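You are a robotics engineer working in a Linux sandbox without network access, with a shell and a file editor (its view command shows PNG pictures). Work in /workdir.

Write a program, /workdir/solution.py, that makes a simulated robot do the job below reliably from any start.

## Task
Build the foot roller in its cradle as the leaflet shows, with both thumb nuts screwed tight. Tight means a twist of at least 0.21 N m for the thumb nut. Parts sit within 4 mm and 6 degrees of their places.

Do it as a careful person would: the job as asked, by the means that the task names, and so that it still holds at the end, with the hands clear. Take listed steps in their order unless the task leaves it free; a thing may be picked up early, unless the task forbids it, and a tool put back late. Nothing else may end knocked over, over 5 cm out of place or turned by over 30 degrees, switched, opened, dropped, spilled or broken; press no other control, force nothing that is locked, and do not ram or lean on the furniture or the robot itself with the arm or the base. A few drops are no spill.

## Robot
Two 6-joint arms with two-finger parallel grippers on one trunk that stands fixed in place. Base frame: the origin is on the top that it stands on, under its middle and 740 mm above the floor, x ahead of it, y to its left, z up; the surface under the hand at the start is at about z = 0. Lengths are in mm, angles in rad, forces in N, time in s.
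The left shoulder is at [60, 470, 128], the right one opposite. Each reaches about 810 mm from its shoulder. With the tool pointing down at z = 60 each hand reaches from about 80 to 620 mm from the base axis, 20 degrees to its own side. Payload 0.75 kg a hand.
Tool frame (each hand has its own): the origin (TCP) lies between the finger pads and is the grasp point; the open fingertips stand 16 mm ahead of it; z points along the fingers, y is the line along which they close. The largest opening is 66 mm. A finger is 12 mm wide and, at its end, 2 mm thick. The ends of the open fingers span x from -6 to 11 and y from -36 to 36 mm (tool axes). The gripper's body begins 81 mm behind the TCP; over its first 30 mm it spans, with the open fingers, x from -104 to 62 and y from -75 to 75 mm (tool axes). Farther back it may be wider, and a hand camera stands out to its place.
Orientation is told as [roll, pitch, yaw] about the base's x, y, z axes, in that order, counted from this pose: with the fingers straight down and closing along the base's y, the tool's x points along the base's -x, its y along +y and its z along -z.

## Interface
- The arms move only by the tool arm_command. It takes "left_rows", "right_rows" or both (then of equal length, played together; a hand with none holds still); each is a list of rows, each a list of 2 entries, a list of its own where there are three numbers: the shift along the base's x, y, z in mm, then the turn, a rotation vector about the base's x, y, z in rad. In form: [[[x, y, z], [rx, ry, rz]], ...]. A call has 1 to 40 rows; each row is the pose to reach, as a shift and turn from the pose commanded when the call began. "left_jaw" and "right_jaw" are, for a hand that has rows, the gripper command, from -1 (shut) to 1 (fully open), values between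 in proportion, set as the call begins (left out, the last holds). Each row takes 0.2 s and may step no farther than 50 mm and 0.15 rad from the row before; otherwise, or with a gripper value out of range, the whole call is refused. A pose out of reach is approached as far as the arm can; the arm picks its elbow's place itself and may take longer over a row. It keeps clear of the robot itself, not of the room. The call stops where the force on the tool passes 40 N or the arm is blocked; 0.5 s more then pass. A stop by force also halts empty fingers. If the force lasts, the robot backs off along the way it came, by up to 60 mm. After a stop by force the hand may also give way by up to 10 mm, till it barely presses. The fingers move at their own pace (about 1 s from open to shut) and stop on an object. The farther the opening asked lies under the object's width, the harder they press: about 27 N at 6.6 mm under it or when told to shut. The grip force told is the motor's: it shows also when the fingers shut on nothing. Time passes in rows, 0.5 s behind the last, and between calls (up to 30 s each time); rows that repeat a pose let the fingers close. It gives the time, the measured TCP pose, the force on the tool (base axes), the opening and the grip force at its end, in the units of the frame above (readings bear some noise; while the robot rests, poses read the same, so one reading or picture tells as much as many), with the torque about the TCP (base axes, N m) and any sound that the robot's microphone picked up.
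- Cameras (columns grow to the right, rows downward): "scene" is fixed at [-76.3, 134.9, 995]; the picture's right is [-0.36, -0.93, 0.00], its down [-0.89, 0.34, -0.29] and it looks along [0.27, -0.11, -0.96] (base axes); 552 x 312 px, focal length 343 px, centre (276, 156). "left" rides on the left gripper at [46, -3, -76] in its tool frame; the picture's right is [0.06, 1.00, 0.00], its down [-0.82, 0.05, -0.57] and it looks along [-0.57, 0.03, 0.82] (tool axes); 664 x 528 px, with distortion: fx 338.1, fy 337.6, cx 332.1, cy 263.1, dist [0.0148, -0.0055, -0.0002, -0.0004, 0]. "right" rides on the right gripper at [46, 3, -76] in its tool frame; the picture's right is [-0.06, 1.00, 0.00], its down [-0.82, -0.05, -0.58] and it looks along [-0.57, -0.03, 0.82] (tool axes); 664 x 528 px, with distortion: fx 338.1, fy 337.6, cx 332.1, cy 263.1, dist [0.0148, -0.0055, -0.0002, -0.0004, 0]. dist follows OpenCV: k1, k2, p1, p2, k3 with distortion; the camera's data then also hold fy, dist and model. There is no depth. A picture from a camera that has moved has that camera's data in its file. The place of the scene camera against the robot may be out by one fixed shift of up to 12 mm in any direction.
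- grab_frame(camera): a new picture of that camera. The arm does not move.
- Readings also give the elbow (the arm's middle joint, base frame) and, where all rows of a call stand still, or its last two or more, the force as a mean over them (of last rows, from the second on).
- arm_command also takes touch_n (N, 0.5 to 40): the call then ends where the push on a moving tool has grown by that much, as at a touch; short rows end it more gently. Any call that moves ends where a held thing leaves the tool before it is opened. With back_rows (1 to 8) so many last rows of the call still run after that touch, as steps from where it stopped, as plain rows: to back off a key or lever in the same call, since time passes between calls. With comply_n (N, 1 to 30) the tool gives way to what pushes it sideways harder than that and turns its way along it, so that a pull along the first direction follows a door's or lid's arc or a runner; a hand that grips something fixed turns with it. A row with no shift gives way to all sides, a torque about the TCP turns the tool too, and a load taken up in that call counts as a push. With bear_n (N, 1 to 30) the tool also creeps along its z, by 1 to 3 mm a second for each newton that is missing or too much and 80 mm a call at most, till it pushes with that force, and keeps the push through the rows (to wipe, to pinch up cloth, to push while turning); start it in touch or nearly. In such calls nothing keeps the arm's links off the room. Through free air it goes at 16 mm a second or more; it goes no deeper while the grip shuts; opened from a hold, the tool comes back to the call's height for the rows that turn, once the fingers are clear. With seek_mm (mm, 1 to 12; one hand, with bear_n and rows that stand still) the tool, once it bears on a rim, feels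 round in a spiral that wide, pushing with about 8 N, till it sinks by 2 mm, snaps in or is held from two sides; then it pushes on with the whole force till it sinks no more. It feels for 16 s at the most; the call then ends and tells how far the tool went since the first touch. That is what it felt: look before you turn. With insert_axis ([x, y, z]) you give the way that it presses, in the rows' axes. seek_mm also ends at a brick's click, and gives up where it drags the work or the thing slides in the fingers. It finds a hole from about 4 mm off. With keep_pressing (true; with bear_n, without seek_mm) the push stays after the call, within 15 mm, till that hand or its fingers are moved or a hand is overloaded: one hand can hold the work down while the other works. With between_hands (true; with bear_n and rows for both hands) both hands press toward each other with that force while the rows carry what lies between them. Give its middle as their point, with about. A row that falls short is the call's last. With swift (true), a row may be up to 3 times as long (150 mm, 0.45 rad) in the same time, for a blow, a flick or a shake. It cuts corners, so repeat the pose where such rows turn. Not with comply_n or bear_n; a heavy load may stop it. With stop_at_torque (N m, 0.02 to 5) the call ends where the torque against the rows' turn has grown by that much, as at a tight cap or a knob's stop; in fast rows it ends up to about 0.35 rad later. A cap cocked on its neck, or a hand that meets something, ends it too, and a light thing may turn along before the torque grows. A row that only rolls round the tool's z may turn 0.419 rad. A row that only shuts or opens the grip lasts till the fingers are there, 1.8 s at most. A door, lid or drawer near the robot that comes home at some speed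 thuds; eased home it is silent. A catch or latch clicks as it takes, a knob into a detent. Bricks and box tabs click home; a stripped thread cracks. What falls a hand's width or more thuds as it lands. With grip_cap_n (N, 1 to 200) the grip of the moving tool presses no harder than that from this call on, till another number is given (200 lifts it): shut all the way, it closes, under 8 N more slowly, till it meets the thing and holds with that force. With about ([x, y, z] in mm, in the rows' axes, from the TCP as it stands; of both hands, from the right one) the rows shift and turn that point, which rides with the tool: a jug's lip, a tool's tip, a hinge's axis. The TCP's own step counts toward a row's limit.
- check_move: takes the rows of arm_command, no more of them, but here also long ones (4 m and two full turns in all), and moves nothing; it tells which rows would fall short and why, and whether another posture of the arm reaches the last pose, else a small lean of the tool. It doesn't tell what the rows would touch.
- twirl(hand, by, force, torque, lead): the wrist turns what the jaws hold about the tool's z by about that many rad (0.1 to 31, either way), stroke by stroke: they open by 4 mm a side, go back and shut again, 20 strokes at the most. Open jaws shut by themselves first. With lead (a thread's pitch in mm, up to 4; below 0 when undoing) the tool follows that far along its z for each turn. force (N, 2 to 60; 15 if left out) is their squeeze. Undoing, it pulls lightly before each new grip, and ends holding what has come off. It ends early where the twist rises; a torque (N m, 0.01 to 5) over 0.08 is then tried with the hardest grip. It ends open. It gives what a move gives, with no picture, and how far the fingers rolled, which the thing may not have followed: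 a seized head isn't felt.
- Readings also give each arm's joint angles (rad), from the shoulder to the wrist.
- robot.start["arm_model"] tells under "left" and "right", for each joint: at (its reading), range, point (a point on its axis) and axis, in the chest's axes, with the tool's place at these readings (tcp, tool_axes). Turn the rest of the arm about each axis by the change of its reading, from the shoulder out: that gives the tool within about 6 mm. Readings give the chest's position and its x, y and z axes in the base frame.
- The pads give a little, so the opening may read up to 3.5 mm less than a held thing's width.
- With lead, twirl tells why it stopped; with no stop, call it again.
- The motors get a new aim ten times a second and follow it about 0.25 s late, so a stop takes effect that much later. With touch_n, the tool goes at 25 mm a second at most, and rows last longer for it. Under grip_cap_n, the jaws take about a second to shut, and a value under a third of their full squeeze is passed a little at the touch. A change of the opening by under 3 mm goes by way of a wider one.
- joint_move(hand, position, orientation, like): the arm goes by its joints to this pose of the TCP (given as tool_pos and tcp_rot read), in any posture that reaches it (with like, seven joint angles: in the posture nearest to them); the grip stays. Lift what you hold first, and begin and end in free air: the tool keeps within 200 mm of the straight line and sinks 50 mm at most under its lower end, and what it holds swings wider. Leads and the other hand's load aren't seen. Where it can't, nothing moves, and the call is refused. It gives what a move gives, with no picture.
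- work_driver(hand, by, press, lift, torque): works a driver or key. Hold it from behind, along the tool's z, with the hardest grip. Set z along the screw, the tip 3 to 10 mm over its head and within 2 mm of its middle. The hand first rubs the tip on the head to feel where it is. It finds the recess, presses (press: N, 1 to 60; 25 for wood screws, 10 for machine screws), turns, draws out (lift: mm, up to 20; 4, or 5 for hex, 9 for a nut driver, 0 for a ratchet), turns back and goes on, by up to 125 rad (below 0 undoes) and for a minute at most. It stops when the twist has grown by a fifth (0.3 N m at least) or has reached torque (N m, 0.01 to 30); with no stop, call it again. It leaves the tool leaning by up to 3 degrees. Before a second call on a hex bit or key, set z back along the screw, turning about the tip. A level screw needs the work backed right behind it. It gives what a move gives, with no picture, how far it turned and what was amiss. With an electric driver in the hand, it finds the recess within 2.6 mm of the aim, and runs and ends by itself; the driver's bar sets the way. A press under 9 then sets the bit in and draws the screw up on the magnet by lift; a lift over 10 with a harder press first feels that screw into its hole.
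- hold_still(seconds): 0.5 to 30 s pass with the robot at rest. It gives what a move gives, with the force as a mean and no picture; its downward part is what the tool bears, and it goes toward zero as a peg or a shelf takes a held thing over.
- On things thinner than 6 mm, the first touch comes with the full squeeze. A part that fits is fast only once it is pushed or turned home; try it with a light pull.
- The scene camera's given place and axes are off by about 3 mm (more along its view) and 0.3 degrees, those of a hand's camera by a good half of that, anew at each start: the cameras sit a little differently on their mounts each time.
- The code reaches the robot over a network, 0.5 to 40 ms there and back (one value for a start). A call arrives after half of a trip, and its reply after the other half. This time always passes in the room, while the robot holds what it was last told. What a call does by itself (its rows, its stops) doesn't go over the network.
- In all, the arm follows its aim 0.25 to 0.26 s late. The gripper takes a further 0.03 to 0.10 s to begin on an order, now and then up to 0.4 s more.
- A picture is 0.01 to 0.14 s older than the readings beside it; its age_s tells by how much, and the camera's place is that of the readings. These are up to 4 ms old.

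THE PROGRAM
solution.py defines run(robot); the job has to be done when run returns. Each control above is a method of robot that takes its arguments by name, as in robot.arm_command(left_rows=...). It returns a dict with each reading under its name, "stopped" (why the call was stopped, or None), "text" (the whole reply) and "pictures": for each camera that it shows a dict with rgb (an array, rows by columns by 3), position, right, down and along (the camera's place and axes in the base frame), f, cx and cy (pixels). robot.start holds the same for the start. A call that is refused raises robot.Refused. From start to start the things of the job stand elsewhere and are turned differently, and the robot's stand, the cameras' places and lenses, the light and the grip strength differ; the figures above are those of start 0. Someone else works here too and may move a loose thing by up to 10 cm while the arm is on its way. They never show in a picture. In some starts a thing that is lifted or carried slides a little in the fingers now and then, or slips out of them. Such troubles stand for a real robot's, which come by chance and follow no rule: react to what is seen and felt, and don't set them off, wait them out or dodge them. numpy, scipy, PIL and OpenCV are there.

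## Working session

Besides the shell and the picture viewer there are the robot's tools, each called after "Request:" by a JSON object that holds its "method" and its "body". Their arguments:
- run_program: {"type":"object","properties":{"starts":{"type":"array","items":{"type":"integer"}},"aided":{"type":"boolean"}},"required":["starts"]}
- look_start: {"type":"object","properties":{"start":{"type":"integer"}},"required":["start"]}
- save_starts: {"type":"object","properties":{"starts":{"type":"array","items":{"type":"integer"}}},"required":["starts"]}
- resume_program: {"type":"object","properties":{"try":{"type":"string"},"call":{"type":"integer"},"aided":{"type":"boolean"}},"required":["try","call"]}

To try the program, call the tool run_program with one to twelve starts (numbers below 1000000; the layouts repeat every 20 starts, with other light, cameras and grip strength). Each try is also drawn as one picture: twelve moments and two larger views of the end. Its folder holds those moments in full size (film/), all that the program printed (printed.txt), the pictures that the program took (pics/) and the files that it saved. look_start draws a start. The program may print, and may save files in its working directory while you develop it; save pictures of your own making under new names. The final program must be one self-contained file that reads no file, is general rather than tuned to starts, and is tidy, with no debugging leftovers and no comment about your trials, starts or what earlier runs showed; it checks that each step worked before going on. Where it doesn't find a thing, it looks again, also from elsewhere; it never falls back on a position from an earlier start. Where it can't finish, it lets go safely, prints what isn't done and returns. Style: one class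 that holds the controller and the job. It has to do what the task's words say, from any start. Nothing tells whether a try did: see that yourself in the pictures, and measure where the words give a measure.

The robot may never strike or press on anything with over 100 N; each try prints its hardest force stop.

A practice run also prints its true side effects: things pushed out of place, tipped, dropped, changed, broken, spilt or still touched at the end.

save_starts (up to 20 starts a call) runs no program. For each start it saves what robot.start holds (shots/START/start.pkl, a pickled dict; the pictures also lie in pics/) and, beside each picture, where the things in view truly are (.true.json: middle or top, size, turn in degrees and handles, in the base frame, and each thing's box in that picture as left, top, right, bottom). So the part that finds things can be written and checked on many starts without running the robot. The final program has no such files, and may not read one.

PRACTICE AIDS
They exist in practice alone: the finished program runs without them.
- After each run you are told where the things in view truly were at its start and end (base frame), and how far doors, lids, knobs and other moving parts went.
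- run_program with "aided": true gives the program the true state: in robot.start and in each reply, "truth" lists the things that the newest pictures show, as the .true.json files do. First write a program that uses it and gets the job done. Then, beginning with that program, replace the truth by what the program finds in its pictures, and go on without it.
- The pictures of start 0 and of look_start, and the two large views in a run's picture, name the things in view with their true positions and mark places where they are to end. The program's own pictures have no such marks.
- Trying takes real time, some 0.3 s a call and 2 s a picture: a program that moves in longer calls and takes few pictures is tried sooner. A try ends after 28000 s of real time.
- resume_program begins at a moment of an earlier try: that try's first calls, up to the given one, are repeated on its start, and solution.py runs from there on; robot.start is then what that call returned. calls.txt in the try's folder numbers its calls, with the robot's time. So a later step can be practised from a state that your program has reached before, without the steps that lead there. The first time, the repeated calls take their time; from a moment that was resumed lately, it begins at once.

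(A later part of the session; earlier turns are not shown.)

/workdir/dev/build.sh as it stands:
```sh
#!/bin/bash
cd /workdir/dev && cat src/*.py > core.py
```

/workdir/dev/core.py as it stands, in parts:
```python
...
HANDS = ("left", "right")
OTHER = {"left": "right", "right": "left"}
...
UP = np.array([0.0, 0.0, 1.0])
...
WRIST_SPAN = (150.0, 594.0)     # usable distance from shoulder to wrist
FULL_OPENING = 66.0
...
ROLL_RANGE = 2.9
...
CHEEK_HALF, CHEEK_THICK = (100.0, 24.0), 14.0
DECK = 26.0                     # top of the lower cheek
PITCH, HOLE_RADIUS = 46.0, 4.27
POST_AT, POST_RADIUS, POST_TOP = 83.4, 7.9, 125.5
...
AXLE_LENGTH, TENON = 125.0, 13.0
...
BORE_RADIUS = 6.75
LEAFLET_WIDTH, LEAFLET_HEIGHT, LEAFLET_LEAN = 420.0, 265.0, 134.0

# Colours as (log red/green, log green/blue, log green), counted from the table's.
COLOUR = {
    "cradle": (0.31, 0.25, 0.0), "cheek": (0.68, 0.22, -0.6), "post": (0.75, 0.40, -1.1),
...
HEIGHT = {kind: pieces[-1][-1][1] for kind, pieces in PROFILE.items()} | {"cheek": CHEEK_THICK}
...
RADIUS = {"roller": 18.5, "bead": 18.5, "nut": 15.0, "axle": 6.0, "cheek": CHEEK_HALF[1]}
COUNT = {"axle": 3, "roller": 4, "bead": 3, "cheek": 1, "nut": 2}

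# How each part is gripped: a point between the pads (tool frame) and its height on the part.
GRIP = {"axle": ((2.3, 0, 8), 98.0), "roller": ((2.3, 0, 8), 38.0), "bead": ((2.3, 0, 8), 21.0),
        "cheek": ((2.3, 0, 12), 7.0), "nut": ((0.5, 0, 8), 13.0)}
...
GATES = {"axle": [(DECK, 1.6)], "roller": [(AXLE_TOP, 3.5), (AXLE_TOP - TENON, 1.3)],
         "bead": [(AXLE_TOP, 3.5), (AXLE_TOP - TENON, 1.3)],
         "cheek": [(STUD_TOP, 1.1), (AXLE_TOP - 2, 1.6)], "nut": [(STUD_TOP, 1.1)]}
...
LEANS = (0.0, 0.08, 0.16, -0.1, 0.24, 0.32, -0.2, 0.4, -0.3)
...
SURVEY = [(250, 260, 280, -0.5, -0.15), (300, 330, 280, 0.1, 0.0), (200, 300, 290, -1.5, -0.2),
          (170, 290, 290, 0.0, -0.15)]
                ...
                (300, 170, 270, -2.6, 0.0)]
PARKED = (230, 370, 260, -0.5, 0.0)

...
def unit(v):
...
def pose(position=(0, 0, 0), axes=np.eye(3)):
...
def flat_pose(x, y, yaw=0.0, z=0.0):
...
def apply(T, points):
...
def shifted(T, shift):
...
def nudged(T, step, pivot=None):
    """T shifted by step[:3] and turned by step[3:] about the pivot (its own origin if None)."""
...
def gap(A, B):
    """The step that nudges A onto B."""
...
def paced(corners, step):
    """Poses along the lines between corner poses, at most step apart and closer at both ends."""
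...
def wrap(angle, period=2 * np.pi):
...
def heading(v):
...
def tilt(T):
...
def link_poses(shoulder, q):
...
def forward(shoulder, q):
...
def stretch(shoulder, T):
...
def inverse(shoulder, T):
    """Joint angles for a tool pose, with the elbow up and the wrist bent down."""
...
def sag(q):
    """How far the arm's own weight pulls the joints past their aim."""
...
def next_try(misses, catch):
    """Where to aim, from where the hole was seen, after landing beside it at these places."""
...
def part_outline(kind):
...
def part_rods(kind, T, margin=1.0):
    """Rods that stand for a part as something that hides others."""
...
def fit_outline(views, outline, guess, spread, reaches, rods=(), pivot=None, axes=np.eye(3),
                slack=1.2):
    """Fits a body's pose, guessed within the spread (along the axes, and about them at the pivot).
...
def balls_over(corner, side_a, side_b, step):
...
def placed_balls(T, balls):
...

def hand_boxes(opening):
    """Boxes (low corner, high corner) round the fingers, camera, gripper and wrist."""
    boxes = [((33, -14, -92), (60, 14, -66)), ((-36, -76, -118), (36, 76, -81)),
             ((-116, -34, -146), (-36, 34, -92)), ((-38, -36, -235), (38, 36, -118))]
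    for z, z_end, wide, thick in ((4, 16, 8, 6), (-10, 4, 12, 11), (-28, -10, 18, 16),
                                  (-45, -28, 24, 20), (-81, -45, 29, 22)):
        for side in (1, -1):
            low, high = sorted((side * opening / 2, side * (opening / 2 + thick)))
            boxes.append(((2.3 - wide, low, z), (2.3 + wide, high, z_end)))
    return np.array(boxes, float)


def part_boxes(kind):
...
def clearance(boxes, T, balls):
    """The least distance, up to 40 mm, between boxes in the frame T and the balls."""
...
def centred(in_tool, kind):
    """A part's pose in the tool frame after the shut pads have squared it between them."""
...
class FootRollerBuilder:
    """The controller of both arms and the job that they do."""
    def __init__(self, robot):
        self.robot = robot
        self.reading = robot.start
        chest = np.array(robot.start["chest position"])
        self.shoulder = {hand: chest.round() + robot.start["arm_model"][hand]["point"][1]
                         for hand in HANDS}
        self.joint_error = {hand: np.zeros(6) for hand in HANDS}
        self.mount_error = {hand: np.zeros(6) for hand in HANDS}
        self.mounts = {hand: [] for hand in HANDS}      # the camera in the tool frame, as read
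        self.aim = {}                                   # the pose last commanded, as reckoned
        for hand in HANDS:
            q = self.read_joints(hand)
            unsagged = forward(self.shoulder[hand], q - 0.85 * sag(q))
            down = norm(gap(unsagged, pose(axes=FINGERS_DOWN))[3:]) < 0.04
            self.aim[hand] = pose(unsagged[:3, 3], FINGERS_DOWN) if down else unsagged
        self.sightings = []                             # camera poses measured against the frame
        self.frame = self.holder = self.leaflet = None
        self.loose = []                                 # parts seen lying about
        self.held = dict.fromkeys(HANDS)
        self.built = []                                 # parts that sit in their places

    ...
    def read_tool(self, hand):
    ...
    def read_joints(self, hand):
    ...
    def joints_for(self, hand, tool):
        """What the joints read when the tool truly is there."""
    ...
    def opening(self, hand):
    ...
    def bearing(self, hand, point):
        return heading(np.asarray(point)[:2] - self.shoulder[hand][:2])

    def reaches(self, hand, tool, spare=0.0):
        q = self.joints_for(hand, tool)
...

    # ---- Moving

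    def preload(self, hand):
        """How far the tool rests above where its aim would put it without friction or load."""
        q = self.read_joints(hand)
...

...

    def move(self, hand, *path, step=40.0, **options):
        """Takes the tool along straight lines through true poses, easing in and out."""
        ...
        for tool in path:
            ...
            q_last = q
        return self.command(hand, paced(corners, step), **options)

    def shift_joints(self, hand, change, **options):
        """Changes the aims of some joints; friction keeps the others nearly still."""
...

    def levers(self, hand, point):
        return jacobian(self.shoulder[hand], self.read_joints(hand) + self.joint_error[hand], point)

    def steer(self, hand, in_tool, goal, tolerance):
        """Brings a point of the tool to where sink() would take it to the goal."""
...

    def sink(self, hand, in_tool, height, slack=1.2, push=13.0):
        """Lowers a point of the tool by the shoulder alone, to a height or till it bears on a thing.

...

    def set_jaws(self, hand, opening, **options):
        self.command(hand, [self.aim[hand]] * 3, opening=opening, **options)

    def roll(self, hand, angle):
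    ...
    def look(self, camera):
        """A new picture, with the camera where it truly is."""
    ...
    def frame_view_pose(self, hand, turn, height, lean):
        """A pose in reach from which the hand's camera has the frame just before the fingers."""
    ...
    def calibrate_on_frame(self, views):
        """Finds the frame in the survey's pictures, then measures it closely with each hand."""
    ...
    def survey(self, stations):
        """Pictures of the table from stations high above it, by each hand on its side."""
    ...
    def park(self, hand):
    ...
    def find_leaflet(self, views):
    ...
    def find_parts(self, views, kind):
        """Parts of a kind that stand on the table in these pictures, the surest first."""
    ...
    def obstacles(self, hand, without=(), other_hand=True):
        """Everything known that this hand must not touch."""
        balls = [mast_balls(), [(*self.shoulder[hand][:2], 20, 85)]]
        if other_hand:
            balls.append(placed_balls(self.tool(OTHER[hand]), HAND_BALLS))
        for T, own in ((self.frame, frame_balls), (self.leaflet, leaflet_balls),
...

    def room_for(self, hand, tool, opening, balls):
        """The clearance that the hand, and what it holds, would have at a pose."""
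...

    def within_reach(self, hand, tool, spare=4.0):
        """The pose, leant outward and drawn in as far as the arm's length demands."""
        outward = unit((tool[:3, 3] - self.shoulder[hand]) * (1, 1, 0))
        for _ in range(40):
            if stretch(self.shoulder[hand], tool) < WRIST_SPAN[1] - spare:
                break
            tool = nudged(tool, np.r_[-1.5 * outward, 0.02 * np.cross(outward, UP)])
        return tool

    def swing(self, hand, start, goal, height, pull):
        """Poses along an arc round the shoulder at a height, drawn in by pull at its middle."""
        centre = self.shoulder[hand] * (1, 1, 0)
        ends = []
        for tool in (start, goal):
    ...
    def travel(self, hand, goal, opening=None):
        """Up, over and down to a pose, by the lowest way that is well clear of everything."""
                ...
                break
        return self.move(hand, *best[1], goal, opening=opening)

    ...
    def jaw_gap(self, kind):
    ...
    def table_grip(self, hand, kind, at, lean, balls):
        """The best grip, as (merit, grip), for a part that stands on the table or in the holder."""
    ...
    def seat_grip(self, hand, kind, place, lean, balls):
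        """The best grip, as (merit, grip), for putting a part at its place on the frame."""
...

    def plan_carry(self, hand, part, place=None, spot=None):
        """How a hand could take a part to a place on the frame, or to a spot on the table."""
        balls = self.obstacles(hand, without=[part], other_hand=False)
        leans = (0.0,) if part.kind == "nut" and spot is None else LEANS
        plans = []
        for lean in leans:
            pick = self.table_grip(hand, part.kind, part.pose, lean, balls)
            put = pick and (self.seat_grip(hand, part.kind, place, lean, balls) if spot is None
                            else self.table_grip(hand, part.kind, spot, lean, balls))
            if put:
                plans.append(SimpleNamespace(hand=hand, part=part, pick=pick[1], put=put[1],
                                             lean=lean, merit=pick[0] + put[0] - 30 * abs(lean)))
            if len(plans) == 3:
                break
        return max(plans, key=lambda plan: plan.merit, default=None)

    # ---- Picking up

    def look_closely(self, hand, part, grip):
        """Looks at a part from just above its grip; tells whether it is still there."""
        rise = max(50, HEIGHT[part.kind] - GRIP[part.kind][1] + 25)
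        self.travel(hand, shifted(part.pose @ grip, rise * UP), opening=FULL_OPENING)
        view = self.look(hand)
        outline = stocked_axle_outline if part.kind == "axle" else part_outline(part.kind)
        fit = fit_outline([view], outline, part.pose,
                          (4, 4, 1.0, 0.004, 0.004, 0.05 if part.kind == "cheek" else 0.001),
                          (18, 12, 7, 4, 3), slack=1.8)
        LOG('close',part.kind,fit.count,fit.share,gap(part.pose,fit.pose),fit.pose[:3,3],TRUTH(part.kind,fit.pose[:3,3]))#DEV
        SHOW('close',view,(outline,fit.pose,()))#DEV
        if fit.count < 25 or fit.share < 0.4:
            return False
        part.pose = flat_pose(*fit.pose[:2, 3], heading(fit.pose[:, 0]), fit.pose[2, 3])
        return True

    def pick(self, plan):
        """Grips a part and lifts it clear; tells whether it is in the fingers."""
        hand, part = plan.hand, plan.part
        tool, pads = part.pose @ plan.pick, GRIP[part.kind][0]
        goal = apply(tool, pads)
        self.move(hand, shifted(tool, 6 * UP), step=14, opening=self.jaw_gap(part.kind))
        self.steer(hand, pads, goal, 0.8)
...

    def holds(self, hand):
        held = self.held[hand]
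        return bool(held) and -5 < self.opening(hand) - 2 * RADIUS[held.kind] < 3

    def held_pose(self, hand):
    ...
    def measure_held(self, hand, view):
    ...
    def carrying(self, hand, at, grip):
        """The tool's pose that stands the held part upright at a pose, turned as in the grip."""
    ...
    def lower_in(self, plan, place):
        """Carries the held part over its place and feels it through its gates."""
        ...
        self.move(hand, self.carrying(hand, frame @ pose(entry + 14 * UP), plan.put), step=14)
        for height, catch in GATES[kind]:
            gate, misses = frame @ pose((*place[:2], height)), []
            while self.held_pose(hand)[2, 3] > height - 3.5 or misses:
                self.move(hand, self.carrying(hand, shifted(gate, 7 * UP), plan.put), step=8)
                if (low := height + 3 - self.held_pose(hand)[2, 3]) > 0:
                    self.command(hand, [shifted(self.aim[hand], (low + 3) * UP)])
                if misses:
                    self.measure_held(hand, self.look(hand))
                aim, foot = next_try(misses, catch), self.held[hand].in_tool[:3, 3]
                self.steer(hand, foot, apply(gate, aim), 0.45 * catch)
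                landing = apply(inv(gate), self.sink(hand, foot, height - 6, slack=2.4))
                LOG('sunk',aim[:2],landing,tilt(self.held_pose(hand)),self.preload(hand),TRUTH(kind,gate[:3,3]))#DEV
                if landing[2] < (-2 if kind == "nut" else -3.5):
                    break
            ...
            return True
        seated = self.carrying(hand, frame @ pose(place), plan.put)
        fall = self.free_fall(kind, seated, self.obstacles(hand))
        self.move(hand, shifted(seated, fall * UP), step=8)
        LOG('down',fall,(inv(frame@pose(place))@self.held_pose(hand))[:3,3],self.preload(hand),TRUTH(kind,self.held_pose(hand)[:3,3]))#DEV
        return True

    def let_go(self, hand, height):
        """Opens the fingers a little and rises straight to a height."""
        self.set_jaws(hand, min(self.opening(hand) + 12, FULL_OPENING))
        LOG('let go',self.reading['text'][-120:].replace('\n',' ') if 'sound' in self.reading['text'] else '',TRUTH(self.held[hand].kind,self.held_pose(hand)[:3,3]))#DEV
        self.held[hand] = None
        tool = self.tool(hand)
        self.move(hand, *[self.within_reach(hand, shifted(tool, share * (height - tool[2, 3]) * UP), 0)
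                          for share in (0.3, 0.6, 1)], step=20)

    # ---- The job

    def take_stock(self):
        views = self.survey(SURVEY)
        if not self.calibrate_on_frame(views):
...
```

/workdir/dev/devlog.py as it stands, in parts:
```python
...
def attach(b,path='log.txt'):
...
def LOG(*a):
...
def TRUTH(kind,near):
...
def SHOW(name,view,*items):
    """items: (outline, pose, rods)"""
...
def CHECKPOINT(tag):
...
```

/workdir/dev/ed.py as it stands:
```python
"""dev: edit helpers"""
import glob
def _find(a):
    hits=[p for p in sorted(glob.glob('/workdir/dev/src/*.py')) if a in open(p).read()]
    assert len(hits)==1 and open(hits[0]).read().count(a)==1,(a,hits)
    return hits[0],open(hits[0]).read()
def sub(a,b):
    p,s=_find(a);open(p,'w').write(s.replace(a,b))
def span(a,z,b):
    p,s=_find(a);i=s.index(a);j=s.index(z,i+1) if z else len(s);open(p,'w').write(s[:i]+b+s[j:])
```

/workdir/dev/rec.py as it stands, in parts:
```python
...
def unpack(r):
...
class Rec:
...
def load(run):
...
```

View /workdir/pics/h.png

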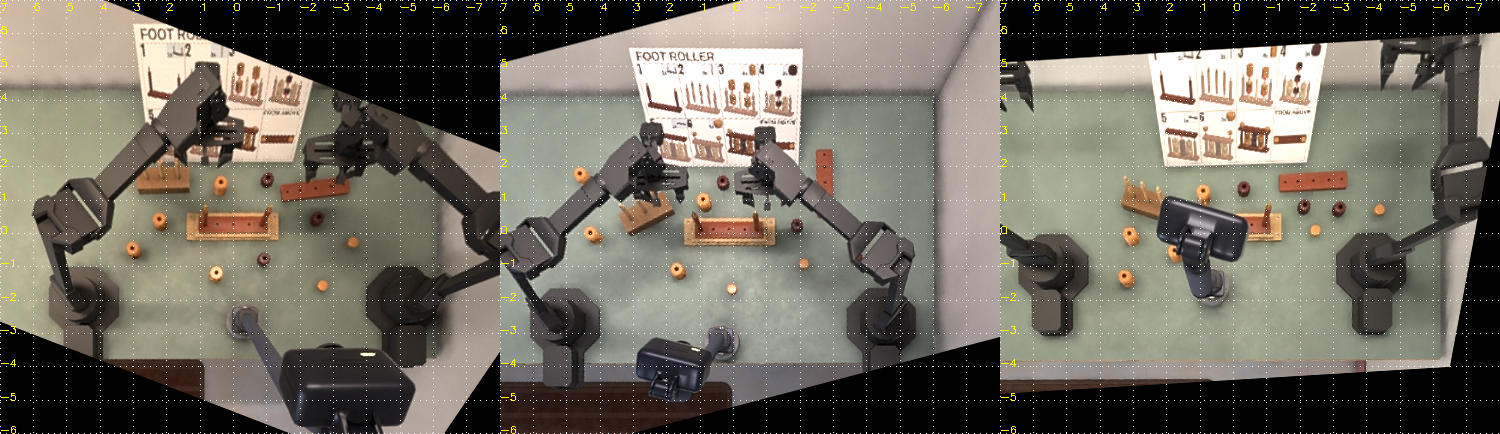

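```bash
cd /workdir/dev && cat > t20.py <<'E'
from core import *
from rec import *
np.set_printoptions(suppress=True,precision=1,linewidth=200)
for run,hand in(('009_start4','right'),('010_start0','right'),('010_start0','left'),('010_start7','left')):
    log=load(run)
    class R: start=unpack(log[0][2])
    b=FootRollerBuilder(R);aim=b.aim[hand];segs=[[]];why=['']
    for n,(name,k,r) in enumerate(log):
        if name=='arm_command' and hand+'_rows' in k:
            b.reading=r;aim=nudged(aim,np.ravel(k[hand+'_rows'][-1]))
            q=b.read_joints(hand);un=forward(b.shoulder[hand],q-sag(q))
            if r['stopped']:aim=b.read_tool(hand);segs.append([]);why.append((n,r['stopped'][11:60],gap(aim,un)*[1,1,1,1e3,1e3,1e3]))
            else:segs[-1].append(gap(aim,un)*[1,1,1,1e3,1e3,1e3])
    for w,s in zip(why,segs):
        if s:print(run,hand,len(s),np.median(s,0),w)
E
python t20.py
```

```text
009_start4 right 24 [ 1.5  0.6  3.6  1.3 -3.   2.7] 
009_start4 right 24 [ -0.9  -0.6  17.9   6.4 -32.    4.7] (58, 'row 7 (right hand): the held thing left the tool;', array([  0.1,   0.1,  11.5,  19.5, -18.7,  -0. ]))
010_start0 right 4 [ 1.2  2.2  0.   1.7  2.7 11.9] 
010_start0 right 6 [-3.2  6.9  0.6 -3.4 -0.2 19.6] (18, 'row 5 (right hand): the arm was blocked (upper ar', array([  0.2,   0.1,   3.6,   9.9, -10.6,  -0. ]))
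010_start0 right 1 [  8.3   7.6  -2.  -10.6  17.1  16.3] (44, 'row 14 (right hand): the arm was blocked (upper a', array([  0.4,   0.3,   3.6,   7.7, -11.4,   0. ]))
010_start0 left 14 [ 1.5 -3.1  1.   0.9 -2.6 -8.9] 
010_start0 left 121 [  2.4  -2.1   2.1  -3.6 -15.7  -4.8] (49, 'row 1 (right hand): the arm was blocked (upper ar', array([  2.4,  -1.4,   8.4, -11.3, -20.1,  -0. ]))
010_start7 left 18 [ 1.4 -3.2  1.2 -1.5 -2.9 -5.6] 
010_start7 left 98 [  0.5   1.7   4.7  -7.3 -22.1  -2.6] (52, 'row 3 (right hand): the arm was blocked (upper ar', array([  1.1,  -0.9,   7.4, -14. , -16.4,  -0. ]))
```

```bash
cd /workdir/dev && cat > e2.py <<'E'
from ed import *
# room
sub('''LEAFLET_WIDTH, LEAFLET_HEIGHT, LEAFLET_LEAN = 420.0, 265.0, 134.0
''','''LEAFLET_WIDTH, LEAFLET_HEIGHT, LEAFLET_LEAN = 420.0, 265.0, 134.0
SIDE_WALL, BACK_WALL = 595.0, 425.0     # from the cradle, which is screwed to the bench
TIGHT = 0.33                    # the twist to give a thumb nut, N m
''')
sub('''COUNT = {"axle": 3, "roller": 4, "bead": 3, "cheek": 1, "nut": 2}
''','''KINDS = ("axle", "roller", "bead", "cheek", "nut")

# The leaflet's steps: each part and the place of its foot, in the frame's axes.
STEPS = ([("axle", (k * PITCH, 0, DECK - TENON)) for k in (-1, 0, 1)]
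         + [("roller", (k * PITCH, 0, DECK + level * HEIGHT["roller"]))
            for level in (0, 1) for k in (-1, 1)]
         + [("bead", (0, 0, DECK + level * HEIGHT["bead"])) for level in (0, 1, 2)]
         + [("cheek", (0, 0, POST_TOP))]
         + [("nut", (k * POST_AT, 0, POST_TOP + CHEEK_THICK)) for k in (-1, 1)])
''')
sub('((2.3, 0, 8), 98.0)','((2.3, 0, 8), 90.0)')
sub('PARKED = (230, 370, 260, -0.5, 0.0)','PARKED = (310, 410, 250, -0.5, 0.0)')
sub('''def hand_boxes(opening):''','''def wall_balls():
    corner, height = (BACK_WALL, -SIDE_WALL, 10), (0, 0, 500)
    return np.concatenate([balls_over(corner, (-800, 0, 0), height, 25),
                           balls_over(corner, (0, 1300, 0), height, 25)])


def hand_boxes(opening):''')
sub('''        if other_hand:
''','''        if self.frame is not None:
            balls.append(placed_balls(pose(self.frame[:3, 3]), wall_balls()))
        if other_hand:
''')
span('    def reaches(self','    # ---- Moving','''    def elbow_free(self, hand, tool):
        """Whether the elbow stays off the side wall, which may stand close by the shoulder."""
        wall = self.shoulder["right"][1] - 95 if self.frame is None else self.frame[1, 3] - SIDE_WALL
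        return link_poses(self.shoulder[hand], inverse(self.shoulder[hand], tool))[2][1, 3] > wall + 75

    def reaches(self, hand, tool, spare=0.0):
        q = self.joints_for(hand, tool)
        return (WRIST_SPAN[0] < stretch(self.shoulder[hand], tool) < WRIST_SPAN[1] - spare
                and q[1] < 1.18 and abs(q[3]) < 1.4 and 0.3 < q[4] < 2.14
                and abs(q[5]) < ROLL_RANGE and self.elbow_free(hand, tool))

''')
span('    def within_reach(self','    def swing(self','''    def within_reach(self, hand, tool, spare=4.0):
        """The pose, leant and shifted as far as the arm's length and the elbow's room demand."""
        outward = unit((tool[:3, 3] - self.shoulder[hand]) * (1, 1, 0))
        for _ in range(40):
            if stretch(self.shoulder[hand], tool) > WRIST_SPAN[1] - spare:
                tool = nudged(tool, np.r_[-1.5 * outward, 0.02 * np.cross(outward, UP)])
            elif outward[1] > 0 and not self.elbow_free(hand, tool):
                tool = shifted(tool, 4 * outward)
            else:
                break
        return tool

''')
# stops
sub('''        self.sightings = []                             #''','''        self.unsure = set()                             # hands whose aim a stop has upset
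        self.sightings = []                             #''')
span('    def preload(self','    def move(self','''    def unsagged(self, hand):
        """The aim that would put the tool where it is, were there no friction or load."""
        q = self.read_joints(hand)
        return forward(self.shoulder[hand], q - sag(q))

    def preload(self, hand):
        """How far friction, or what it bears on, holds the tool up."""
        return self.unsagged(hand)[2, 3] - self.aim[hand][2, 3]

    def command(self, hand, aims, opening=None, **options):
        """Plays poses for the motors to aim at, a row each."""
        if opening is not None:
            options[hand + "_jaw"] = float(np.clip(2 * opening / FULL_OPENING - 1, -1, 1))
        for first in range(0, len(aims), 40):
            batch = aims[first:first + 40]
            rows = [gap(self.aim[hand], aim).reshape(2, 3).tolist() for aim in batch]
            self.reading = self.robot.arm_command(**{hand + "_rows": rows}, **options)
            self.aim[hand] = batch[-1]
            for l in self.reading['text'].split('\\n'):#DEV
                if any(w in l for w in('sound','heard','leant','thud','crack','slid')):LOG('NOTE',l)#DEV
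            if self.reading["stopped"]:
                LOG('STOPPED',self.reading['stopped'],self.tool(hand)[:3,3])#DEV
                self.aim[hand] = self.unsagged(hand)
                self.unsure.add(hand)
                raise RuntimeError(self.reading["stopped"])

    def regain_aim(self, hand):
        """Reckons the aim anew after a stop, from a stroke up and one down in free air."""
        lags = []
        for rise in (35, -22):
            self.command(hand, paced([self.aim[hand], shifted(self.aim[hand], rise * UP)], 10))
            lags.append(gap(self.aim[hand], self.unsagged(hand)))
        self.aim[hand] = nudged(self.aim[hand], np.mean(lags, 0))
        LOG('regain',lags)#DEV
        self.unsure.discard(hand)

''')
sub("        return self.command(hand, paced(corners, step), **options)","        self.command(hand, paced(corners, step), **options)")
span('    def shift_joints(self','    def levers(self','''    def shift_joints(self, hand, change):
        """Changes the aims of some joints; friction keeps the others nearly still."""
        q = inverse(self.shoulder[hand], self.aim[hand])
        step = gap(forward(self.shoulder[hand], q), forward(self.shoulder[hand], q + change))
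        shares = np.linspace(0, 1, int(max(norm(step[:3]) / 45, norm(step[3:]) / 0.13)) + 2)[1:]
        self.command(hand, [nudged(self.aim[hand], share * step) for share in shares])

''')
span('    def steer(self','    def sink(self','''    def steer(self, hand, in_tool, goal, tolerance, reach=0.0):
        """Brings a pose that rides with the tool to where sink() would take it to the goal.

        Its turn is steered too if it has points that matter at some reach from its middle.
        """
        for attempt in range(12):
            now = self.tool(hand) @ in_tool
            way = goal[:3, 3] - now[:3, 3]
            levers = self.levers(hand, now[:3, 3] + way / 2)
            miss = (way - levers[:, 1] * way[2] / levers[2, 1])[:2]
            turn = wrap(heading(goal[:, 0]) - heading(now[:, 0]), np.pi)
            allowed = tolerance * max(1, attempt / 6)
            if max(norm(miss), abs(turn) * reach) < allowed:
                break
            change = np.zeros(6)
            change[3:5] = np.linalg.solve(levers[:2, 3:5], 0.7 * miss + 0.1 * unit(miss))
            change[5] = -(turn + 0.002 * np.sign(turn)) * (abs(turn) * reach > 0.6 * allowed)
            self.shift_joints(hand, np.clip(change, -0.02, 0.02))
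        LOG('steer',attempt,miss.round(2),'turn %.1f'%(turn*reach),'z',-way[2].round(1))#DEV

''')
sub("        return self.move(hand, *best[1], goal, opening=opening)","        self.move(hand, *best[1], goal, opening=opening)")
sub('''    def set_jaws(self, hand, opening, **options):''','''    def hover(self, hand, in_tool, height):
        """Raises a point of the tool if it hangs under a height."""
        for _ in range(3):
            low = height - apply(self.tool(hand), in_tool)[2]
            if low <= 0:
                break
            rise = min(low + 1 + max(2, 6 + self.preload(hand)), 30)
            self.command(hand, [shifted(self.aim[hand], rise * UP)])

    def set_jaws(self, hand, opening, **options):''')
span('    def plan_carry(self','    def holds(self','''    def plan_carry(self, hand, part, place=None, spot=None):
        """How a hand could take a part to a place on the frame, or to a spot on the table."""
        balls = self.obstacles(hand, without=[part], other_hand=False)
        leans = (0.0,) if part.kind == "nut" and spot is None else LEANS
        plans = []
        for lean in leans:
            pick = self.table_grip(hand, part.kind, part.pose, lean, balls)
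            put = pick and (self.seat_grip(hand, part.kind, place, lean, balls) if spot is None
                            else self.table_grip(hand, part.kind, spot, lean, balls))
            if put:
                plans.append(SimpleNamespace(hand=hand, part=part, pick=pick[1], put=put[1],
                                             spot=spot, merit=pick[0] + put[0] - 30 * abs(lean)))
            if len(plans) == 3:
                break
        return plans

    def best_plan(self, parts, place=None, spot=None):
        plans = [plan for part in parts for hand in HANDS
                 for plan in self.plan_carry(hand, part, place, spot)]
        return max(plans, key=lambda plan: plan.merit, default=None)

    def free_spots(self, part):
        """Poses on the bare table between the arms where a part could stand, the best first."""
        balls = self.obstacles("left", without=[part], other_hand=False)
        boxes = part_boxes(part.kind) + [[(-20, -20, 0), (20, 20, 130)]]
        yaws = np.arange(0, np.pi, np.pi / 4) if part.kind == "cheek" else (0,)
        spots = [flat_pose(x, y, yaw) for x in range(110, 440, 30) for y in range(-300, 301, 30)
                 for yaw in yaws]
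        rooms = [clearance(boxes, spot, balls) for spot in spots]
        merits = [room - 0.05 * norm(spot[:2, 3] - part.pose[:2, 3]) - 0.1 * abs(spot[1, 3])
                  for room, spot in zip(rooms, spots)]
        return [spots[index] for index in np.argsort(merits)[::-1] if rooms[index] > 0]

    def plan_relay(self, parts, place):
        """How to set one of the parts down where a hand can then take it to its place."""
        for part in sorted(parts, key=lambda part: abs(part.pose[1, 3])):
            for spot in self.free_spots(part)[:80]:
                onward = self.best_plan([SimpleNamespace(kind=part.kind, pose=spot)], place)
                if onward and self.reaches(onward.hand, shifted(spot @ onward.pick, 50 * UP), 12):
                    if plan := self.best_plan([part], spot=spot):
                        return plan
        return None

    # ---- Picking up and setting down

    def look_closely(self, plan):
        """Looks at a part from just above its grip; tells whether it is still there."""
        hand, part = plan.hand, plan.part
        rise = max(50, HEIGHT[part.kind] - GRIP[part.kind][1] + 25)
        self.travel(hand, shifted(part.pose @ plan.pick, rise * UP), opening=FULL_OPENING)
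        view = self.look(hand)
        outline = stocked_axle_outline if part.kind == "axle" else part_outline(part.kind)
        fit = fit_outline([view], outline, part.pose,
                          (4, 4, 0.4, 0.004, 0.004, 0.05 if part.kind == "cheek" else 0.001),
                          (18, 12, 7, 4, 3), slack=1.8)
        LOG('close',part.kind,fit.count,fit.share,gap(part.pose,fit.pose)[:3],fit.pose[:3,3],TRUTH(part.kind,fit.pose[:3,3]))#DEV
        SHOW('close',view,(outline,fit.pose,()))#DEV
        if fit.count < 25 or fit.share < 0.4:
            return False
        part.pose = flat_pose(*fit.pose[:2, 3], heading(fit.pose[:, 0]), fit.pose[2, 3])
        return True

    def reach_down(self, hand, tool, in_tool, **options):
        """Brings the tool down to a pose near the table, minding one of its points."""
        goal = tool @ pose(in_tool)
        self.move(hand, shifted(tool, 7 * UP), step=14, **options)
        self.steer(hand, pose(in_tool), goal, 0.8)
        if self.sink(hand, in_tool, goal[2, 3])[2] > goal[2, 3] + 5:
            raise RuntimeError("something is in the way over the table")

    def pick(self, plan):
        """Grips a part and lifts it clear."""
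        hand, part = plan.hand, plan.part
        tool = part.pose @ plan.pick
        self.reach_down(hand, tool, GRIP[part.kind][0], opening=self.jaw_gap(part.kind))
        self.set_jaws(hand, 0, grip_cap_n=200)
        LOG('grip',gap(tool,self.tool(hand))[:3],self.opening(hand),self.reading[hand+'_finger_force'])#DEV
        in_tool = centred(inv(self.tool(hand)) @ part.pose, part.kind)
        self.forget(part)
        self.held[hand] = SimpleNamespace(kind=part.kind, in_tool=in_tool, plan=plan)
        self.check_hold(hand)
        self.move(hand, shifted(tool, 45 * UP), step=9)
        self.check_hold(hand)

    def set_down(self, plan):
        """Stands the held part on its spot of the table."""
        hand = plan.hand
        self.travel(hand, self.carrying(hand, shifted(plan.spot, 40 * UP), plan.put))
        self.measure_held(hand, self.look(hand))
        self.reach_down(hand, self.carrying(hand, plan.spot, plan.put),
                        self.held[hand].in_tool[:3, 3])
        stands = flat_pose(*self.held_pose(hand)[:2, 3], heading(plan.spot[:, 0]))
        self.loose.append(SimpleNamespace(kind=plan.part.kind, pose=stands, score=9.0))
        self.let_go(hand, self.tool(hand)[2, 3] + 50)

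    def check_hold(self, hand):
        if not self.holds(hand):
            raise RuntimeError(f"the {self.held[hand].kind} is not in the fingers")

''')
sub('''        held = self.held[hand]
        pads = apply(view.tool''','''        self.check_hold(hand)
        held = self.held[hand]
        pads = apply(view.tool''')
span('''                if (low := height + 3''','''                if misses:''','''                self.hover(hand, self.held[hand].in_tool[:3, 3], height + 3)
''')
span('''                aim, foot = next_try''','''                LOG('sunk''','''                in_tool, aim = self.held[hand].in_tool, next_try(misses, catch)
                self.steer(hand, in_tool, gate @ pose(aim), 0.45 * catch, POST_AT * (kind == "cheek"))
                landing = apply(inv(gate), self.sink(hand, in_tool[:3, 3], height - depth - 2.4, 2.4))
''')
sub('''while self.held_pose(hand)[2, 3] > height - 3.5 or misses:''','''while self.held_pose(hand)[2, 3] > height - depth or misses:''')
sub('''        for height, catch in GATES[kind]:''','''        depth = 2.0 if kind == "nut" else 3.5
        for height, catch in GATES[kind]:''')
span('''                if landing[2] < (-2 if''','''        seated = self.carrying''','''                if landing[2] < -depth:
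                    break
                misses.append(landing)
                if len(misses) > 9:
                    raise RuntimeError(f"the {kind} does not go in")
        if kind == "nut":
            return frame
''')
span('''TRUTH(kind,self.held_pose(hand)[:3,3]))#DEV
        return True''',None,'''TRUTH(kind,self.held_pose(hand)[:3,3]))#DEV
        return frame

    def rise(self, hand, height):
        tool = self.tool(hand)
        if tool[2, 3] < height - 5:
            way = [shifted(tool, share * (height - tool[2, 3]) * UP) for share in (0.3, 0.6, 1)]
            self.move(hand, *[self.within_reach(hand, stop, 0) for stop in way], step=20)

    def let_go(self, hand, height):
        """Opens the fingers a little and rises straight to a height."""
        easing = shifted(self.aim[hand], np.clip(self.preload(hand) - 3, 0, 30) * UP)
        self.command(hand, [easing] * 3, opening=min(self.opening(hand) + 14, FULL_OPENING))
        self.held[hand] = None
        self.rise(hand, height)
''')
sub('''        self.move(hand, shifted(seated, fall * UP), step=8)
''','''        self.move(hand, shifted(seated, fall * UP), step=8)
        if self.sink(hand, self.held[hand].in_tool[:3, 3], place[2] + fall)[2] > place[2] + fall + 4:
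            raise RuntimeError(f"the {kind} does not go down to its place")
''')
E
python e2.py && cat > src/g_job.py <<'E'
    # ---- Screwing a nut down

    def twist(self, hand):
        return self.reading[hand + "_ft_torque"][2]

    def screw_down(self, hand, seat):
        pads, goal = GRIP["nut"][0], shifted(seat, 17 * UP)
        def st(t):#DEV
            q=self.read_joints(hand);a=inverse(self.shoulder[hand],self.aim[hand])#DEV
            LOG(t,'Tz',self.twist(hand),'s5 %.0f q5 %.3f'%((a[5]-q[5])*1e3,q[5]),'F',self.reading[hand+'_finger_force'],self.opening(hand),(apply(self.tool(hand),pads)-goal[:3,3]).round(1),'%.1f'%self.preload(hand),(TRUTH('nut',seat[:3,3]) or [0])[1:])#DEV
        self.look(hand)#DEV
        self.command(hand, [shifted(self.aim[hand], max(self.preload(hand) - 5, 0) * UP)])
        self.set_jaws(hand, 0, grip_cap_n=6)
        self.held[hand] = None
        st('cap')#DEV
        for stroke in range(9):
            self.roll(hand, ROLL_RANGE - self.read_joints(hand)[5])
            st('fwd')#DEV
            self.set_jaws(hand, 52, grip_cap_n=200)
            self.hover(hand, pads, goal[2, 3] - 2)
            level = goal[2, 3] - apply(self.tool(hand), pads)[2] + self.preload(hand) - 1.5
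            self.command(hand, [shifted(self.aim[hand], level * UP)])
            self.roll(hand, -ROLL_RANGE - self.read_joints(hand)[5])
            st('back')#DEV
            self.steer(hand, pose(pads), goal, 0.8)
            self.set_jaws(hand, 0, grip_cap_n=6)
        for cap in (12,200):#DEV
            self.set_jaws(hand,0,grip_cap_n=cap);st('cap')#DEV
            for d in (0.02,0.02,0.02,0.02,0.05):#DEV
                self.roll(hand,d);st('inc %.2f'%d)#DEV

    # ---- Checking the work

    def shows_seated(self, view, kind, place):
        """Whether a picture shows a part at its place."""
        others = [part for part in self.built if norm(part.place - place) > 1]
        frame = fit_outline([view], self.assembly_outline, self.frame,
                            (1.5, 1.5, 0.5, 0.003, 0.003, 0.005), (6, 4, 3)).pose
        rods = sum([part_rods(part.kind, frame @ pose(part.place), 0) for part in others]
                   + [part_rods("post", frame @ pose((x, 0, 0))) for x in (-POST_AT, POST_AT)], [])
        seat = frame @ pose(place)
        fit = fit_outline([view], part_outline(kind), seat, (0.7, 0.7, 1.0, 0.005, 0.005, 0.002),
                          (5, 3), rods, slack=1.5)
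        LOG('seated?',kind,place,fit.count,fit.share,gap(seat,fit.pose)[:3])#DEV
        return fit.share > 0.5 and norm(gap(seat, fit.pose)[:3]) < 3.5

    def inspect(self, hand, kind, place):
        for turn, height, lean in ((1.1, 205, 0.25), (1.1, 215, 0.0), (0.2, 200, 0.4)):
            tool = self.frame_view_pose(hand, turn, height, lean)
            if self.room_for(hand, tool, FULL_OPENING, self.obstacles(hand)) > 18:
                self.travel(hand, tool, FULL_OPENING)
                view = self.look(hand)
                SHOW('check',view,(self.assembly_outline,self.frame,()))#DEV
                nxt=[k for k,s in enumerate(STEPS) if norm(np.array(s[1])-place)<1][0]+1#DEV
                if nxt<len(STEPS):LOG('NULL');self.shows_seated(view,STEPS[nxt][0],np.array(STEPS[nxt][1],float))#DEV
                if self.shows_seated(view, kind, place):
                    return True
        return False

    # ---- The job

    def forget(self, part):
        self.loose = [other for other in self.loose if other is not part]

    def take_stock(self):
        views = self.survey(SURVEY)
        if not self.calibrate_on_frame(views):
            return False
        self.find_leaflet(views)
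        for kind in KINDS:
            self.loose += self.find_parts(views, kind)[:sum(step[0] == kind for step in STEPS)]
        LOG('stock',self.frame[:2,3],[(p.kind,p.pose[:2,3].round().tolist()) for p in self.loose])#DEV
        return True

    def fit_part(self, kind, place):
        for _ in range(2):
            parts = [part for part in self.loose if part.kind == kind]
            plan = self.best_plan(parts, place) or self.plan_relay(parts, place)
            if not plan:
                raise RuntimeError("no plan")
            hand = plan.hand
            LOG('PLAN',kind,place,hand,'lean %.2f'%(np.pi-tilt(plan.pick)),plan.part.pose[:2,3],plan.spot is not None and plan.spot[:2,3])#DEV
            self.park(OTHER[hand])
            if not self.look_closely(plan):
                raise RuntimeError("not there")
            self.pick(plan)
            if plan.spot is None:
                break
            self.set_down(plan)
        frame = self.lower_in(plan, place)
        if kind == "nut":
            CHECKPOINT('on stud')#DEV
            self.screw_down(hand, frame @ pose(place))
        self.let_go(hand, 185)
        self.built.append(SimpleNamespace(kind=kind, place=place, pose=self.frame @ pose(place)))
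        self.inspect(hand, kind, place)
E
./build.sh && cat > ../solution.py <<'E'
import sys,os; sys.path.insert(0,'/workdir/dev')
import core
from core import *
from rec import *
import devlog
def run(robot):
    s=int(os.getcwd().split('start')[-1].split('_')[0])
    b=FootRollerBuilder(Rec(robot));devlog.attach(b)
    b.take_stock();CHECKPOINT('stock')
    for kind,place in (STEPS[:11] if s<10 else STEPS[10:12] if s%2==0 else STEPS[10::2]):
        b.fit_part(kind,np.array(place,float));CHECKPOINT(kind)
E
python -c "import core"
```

```text
(no output)
```

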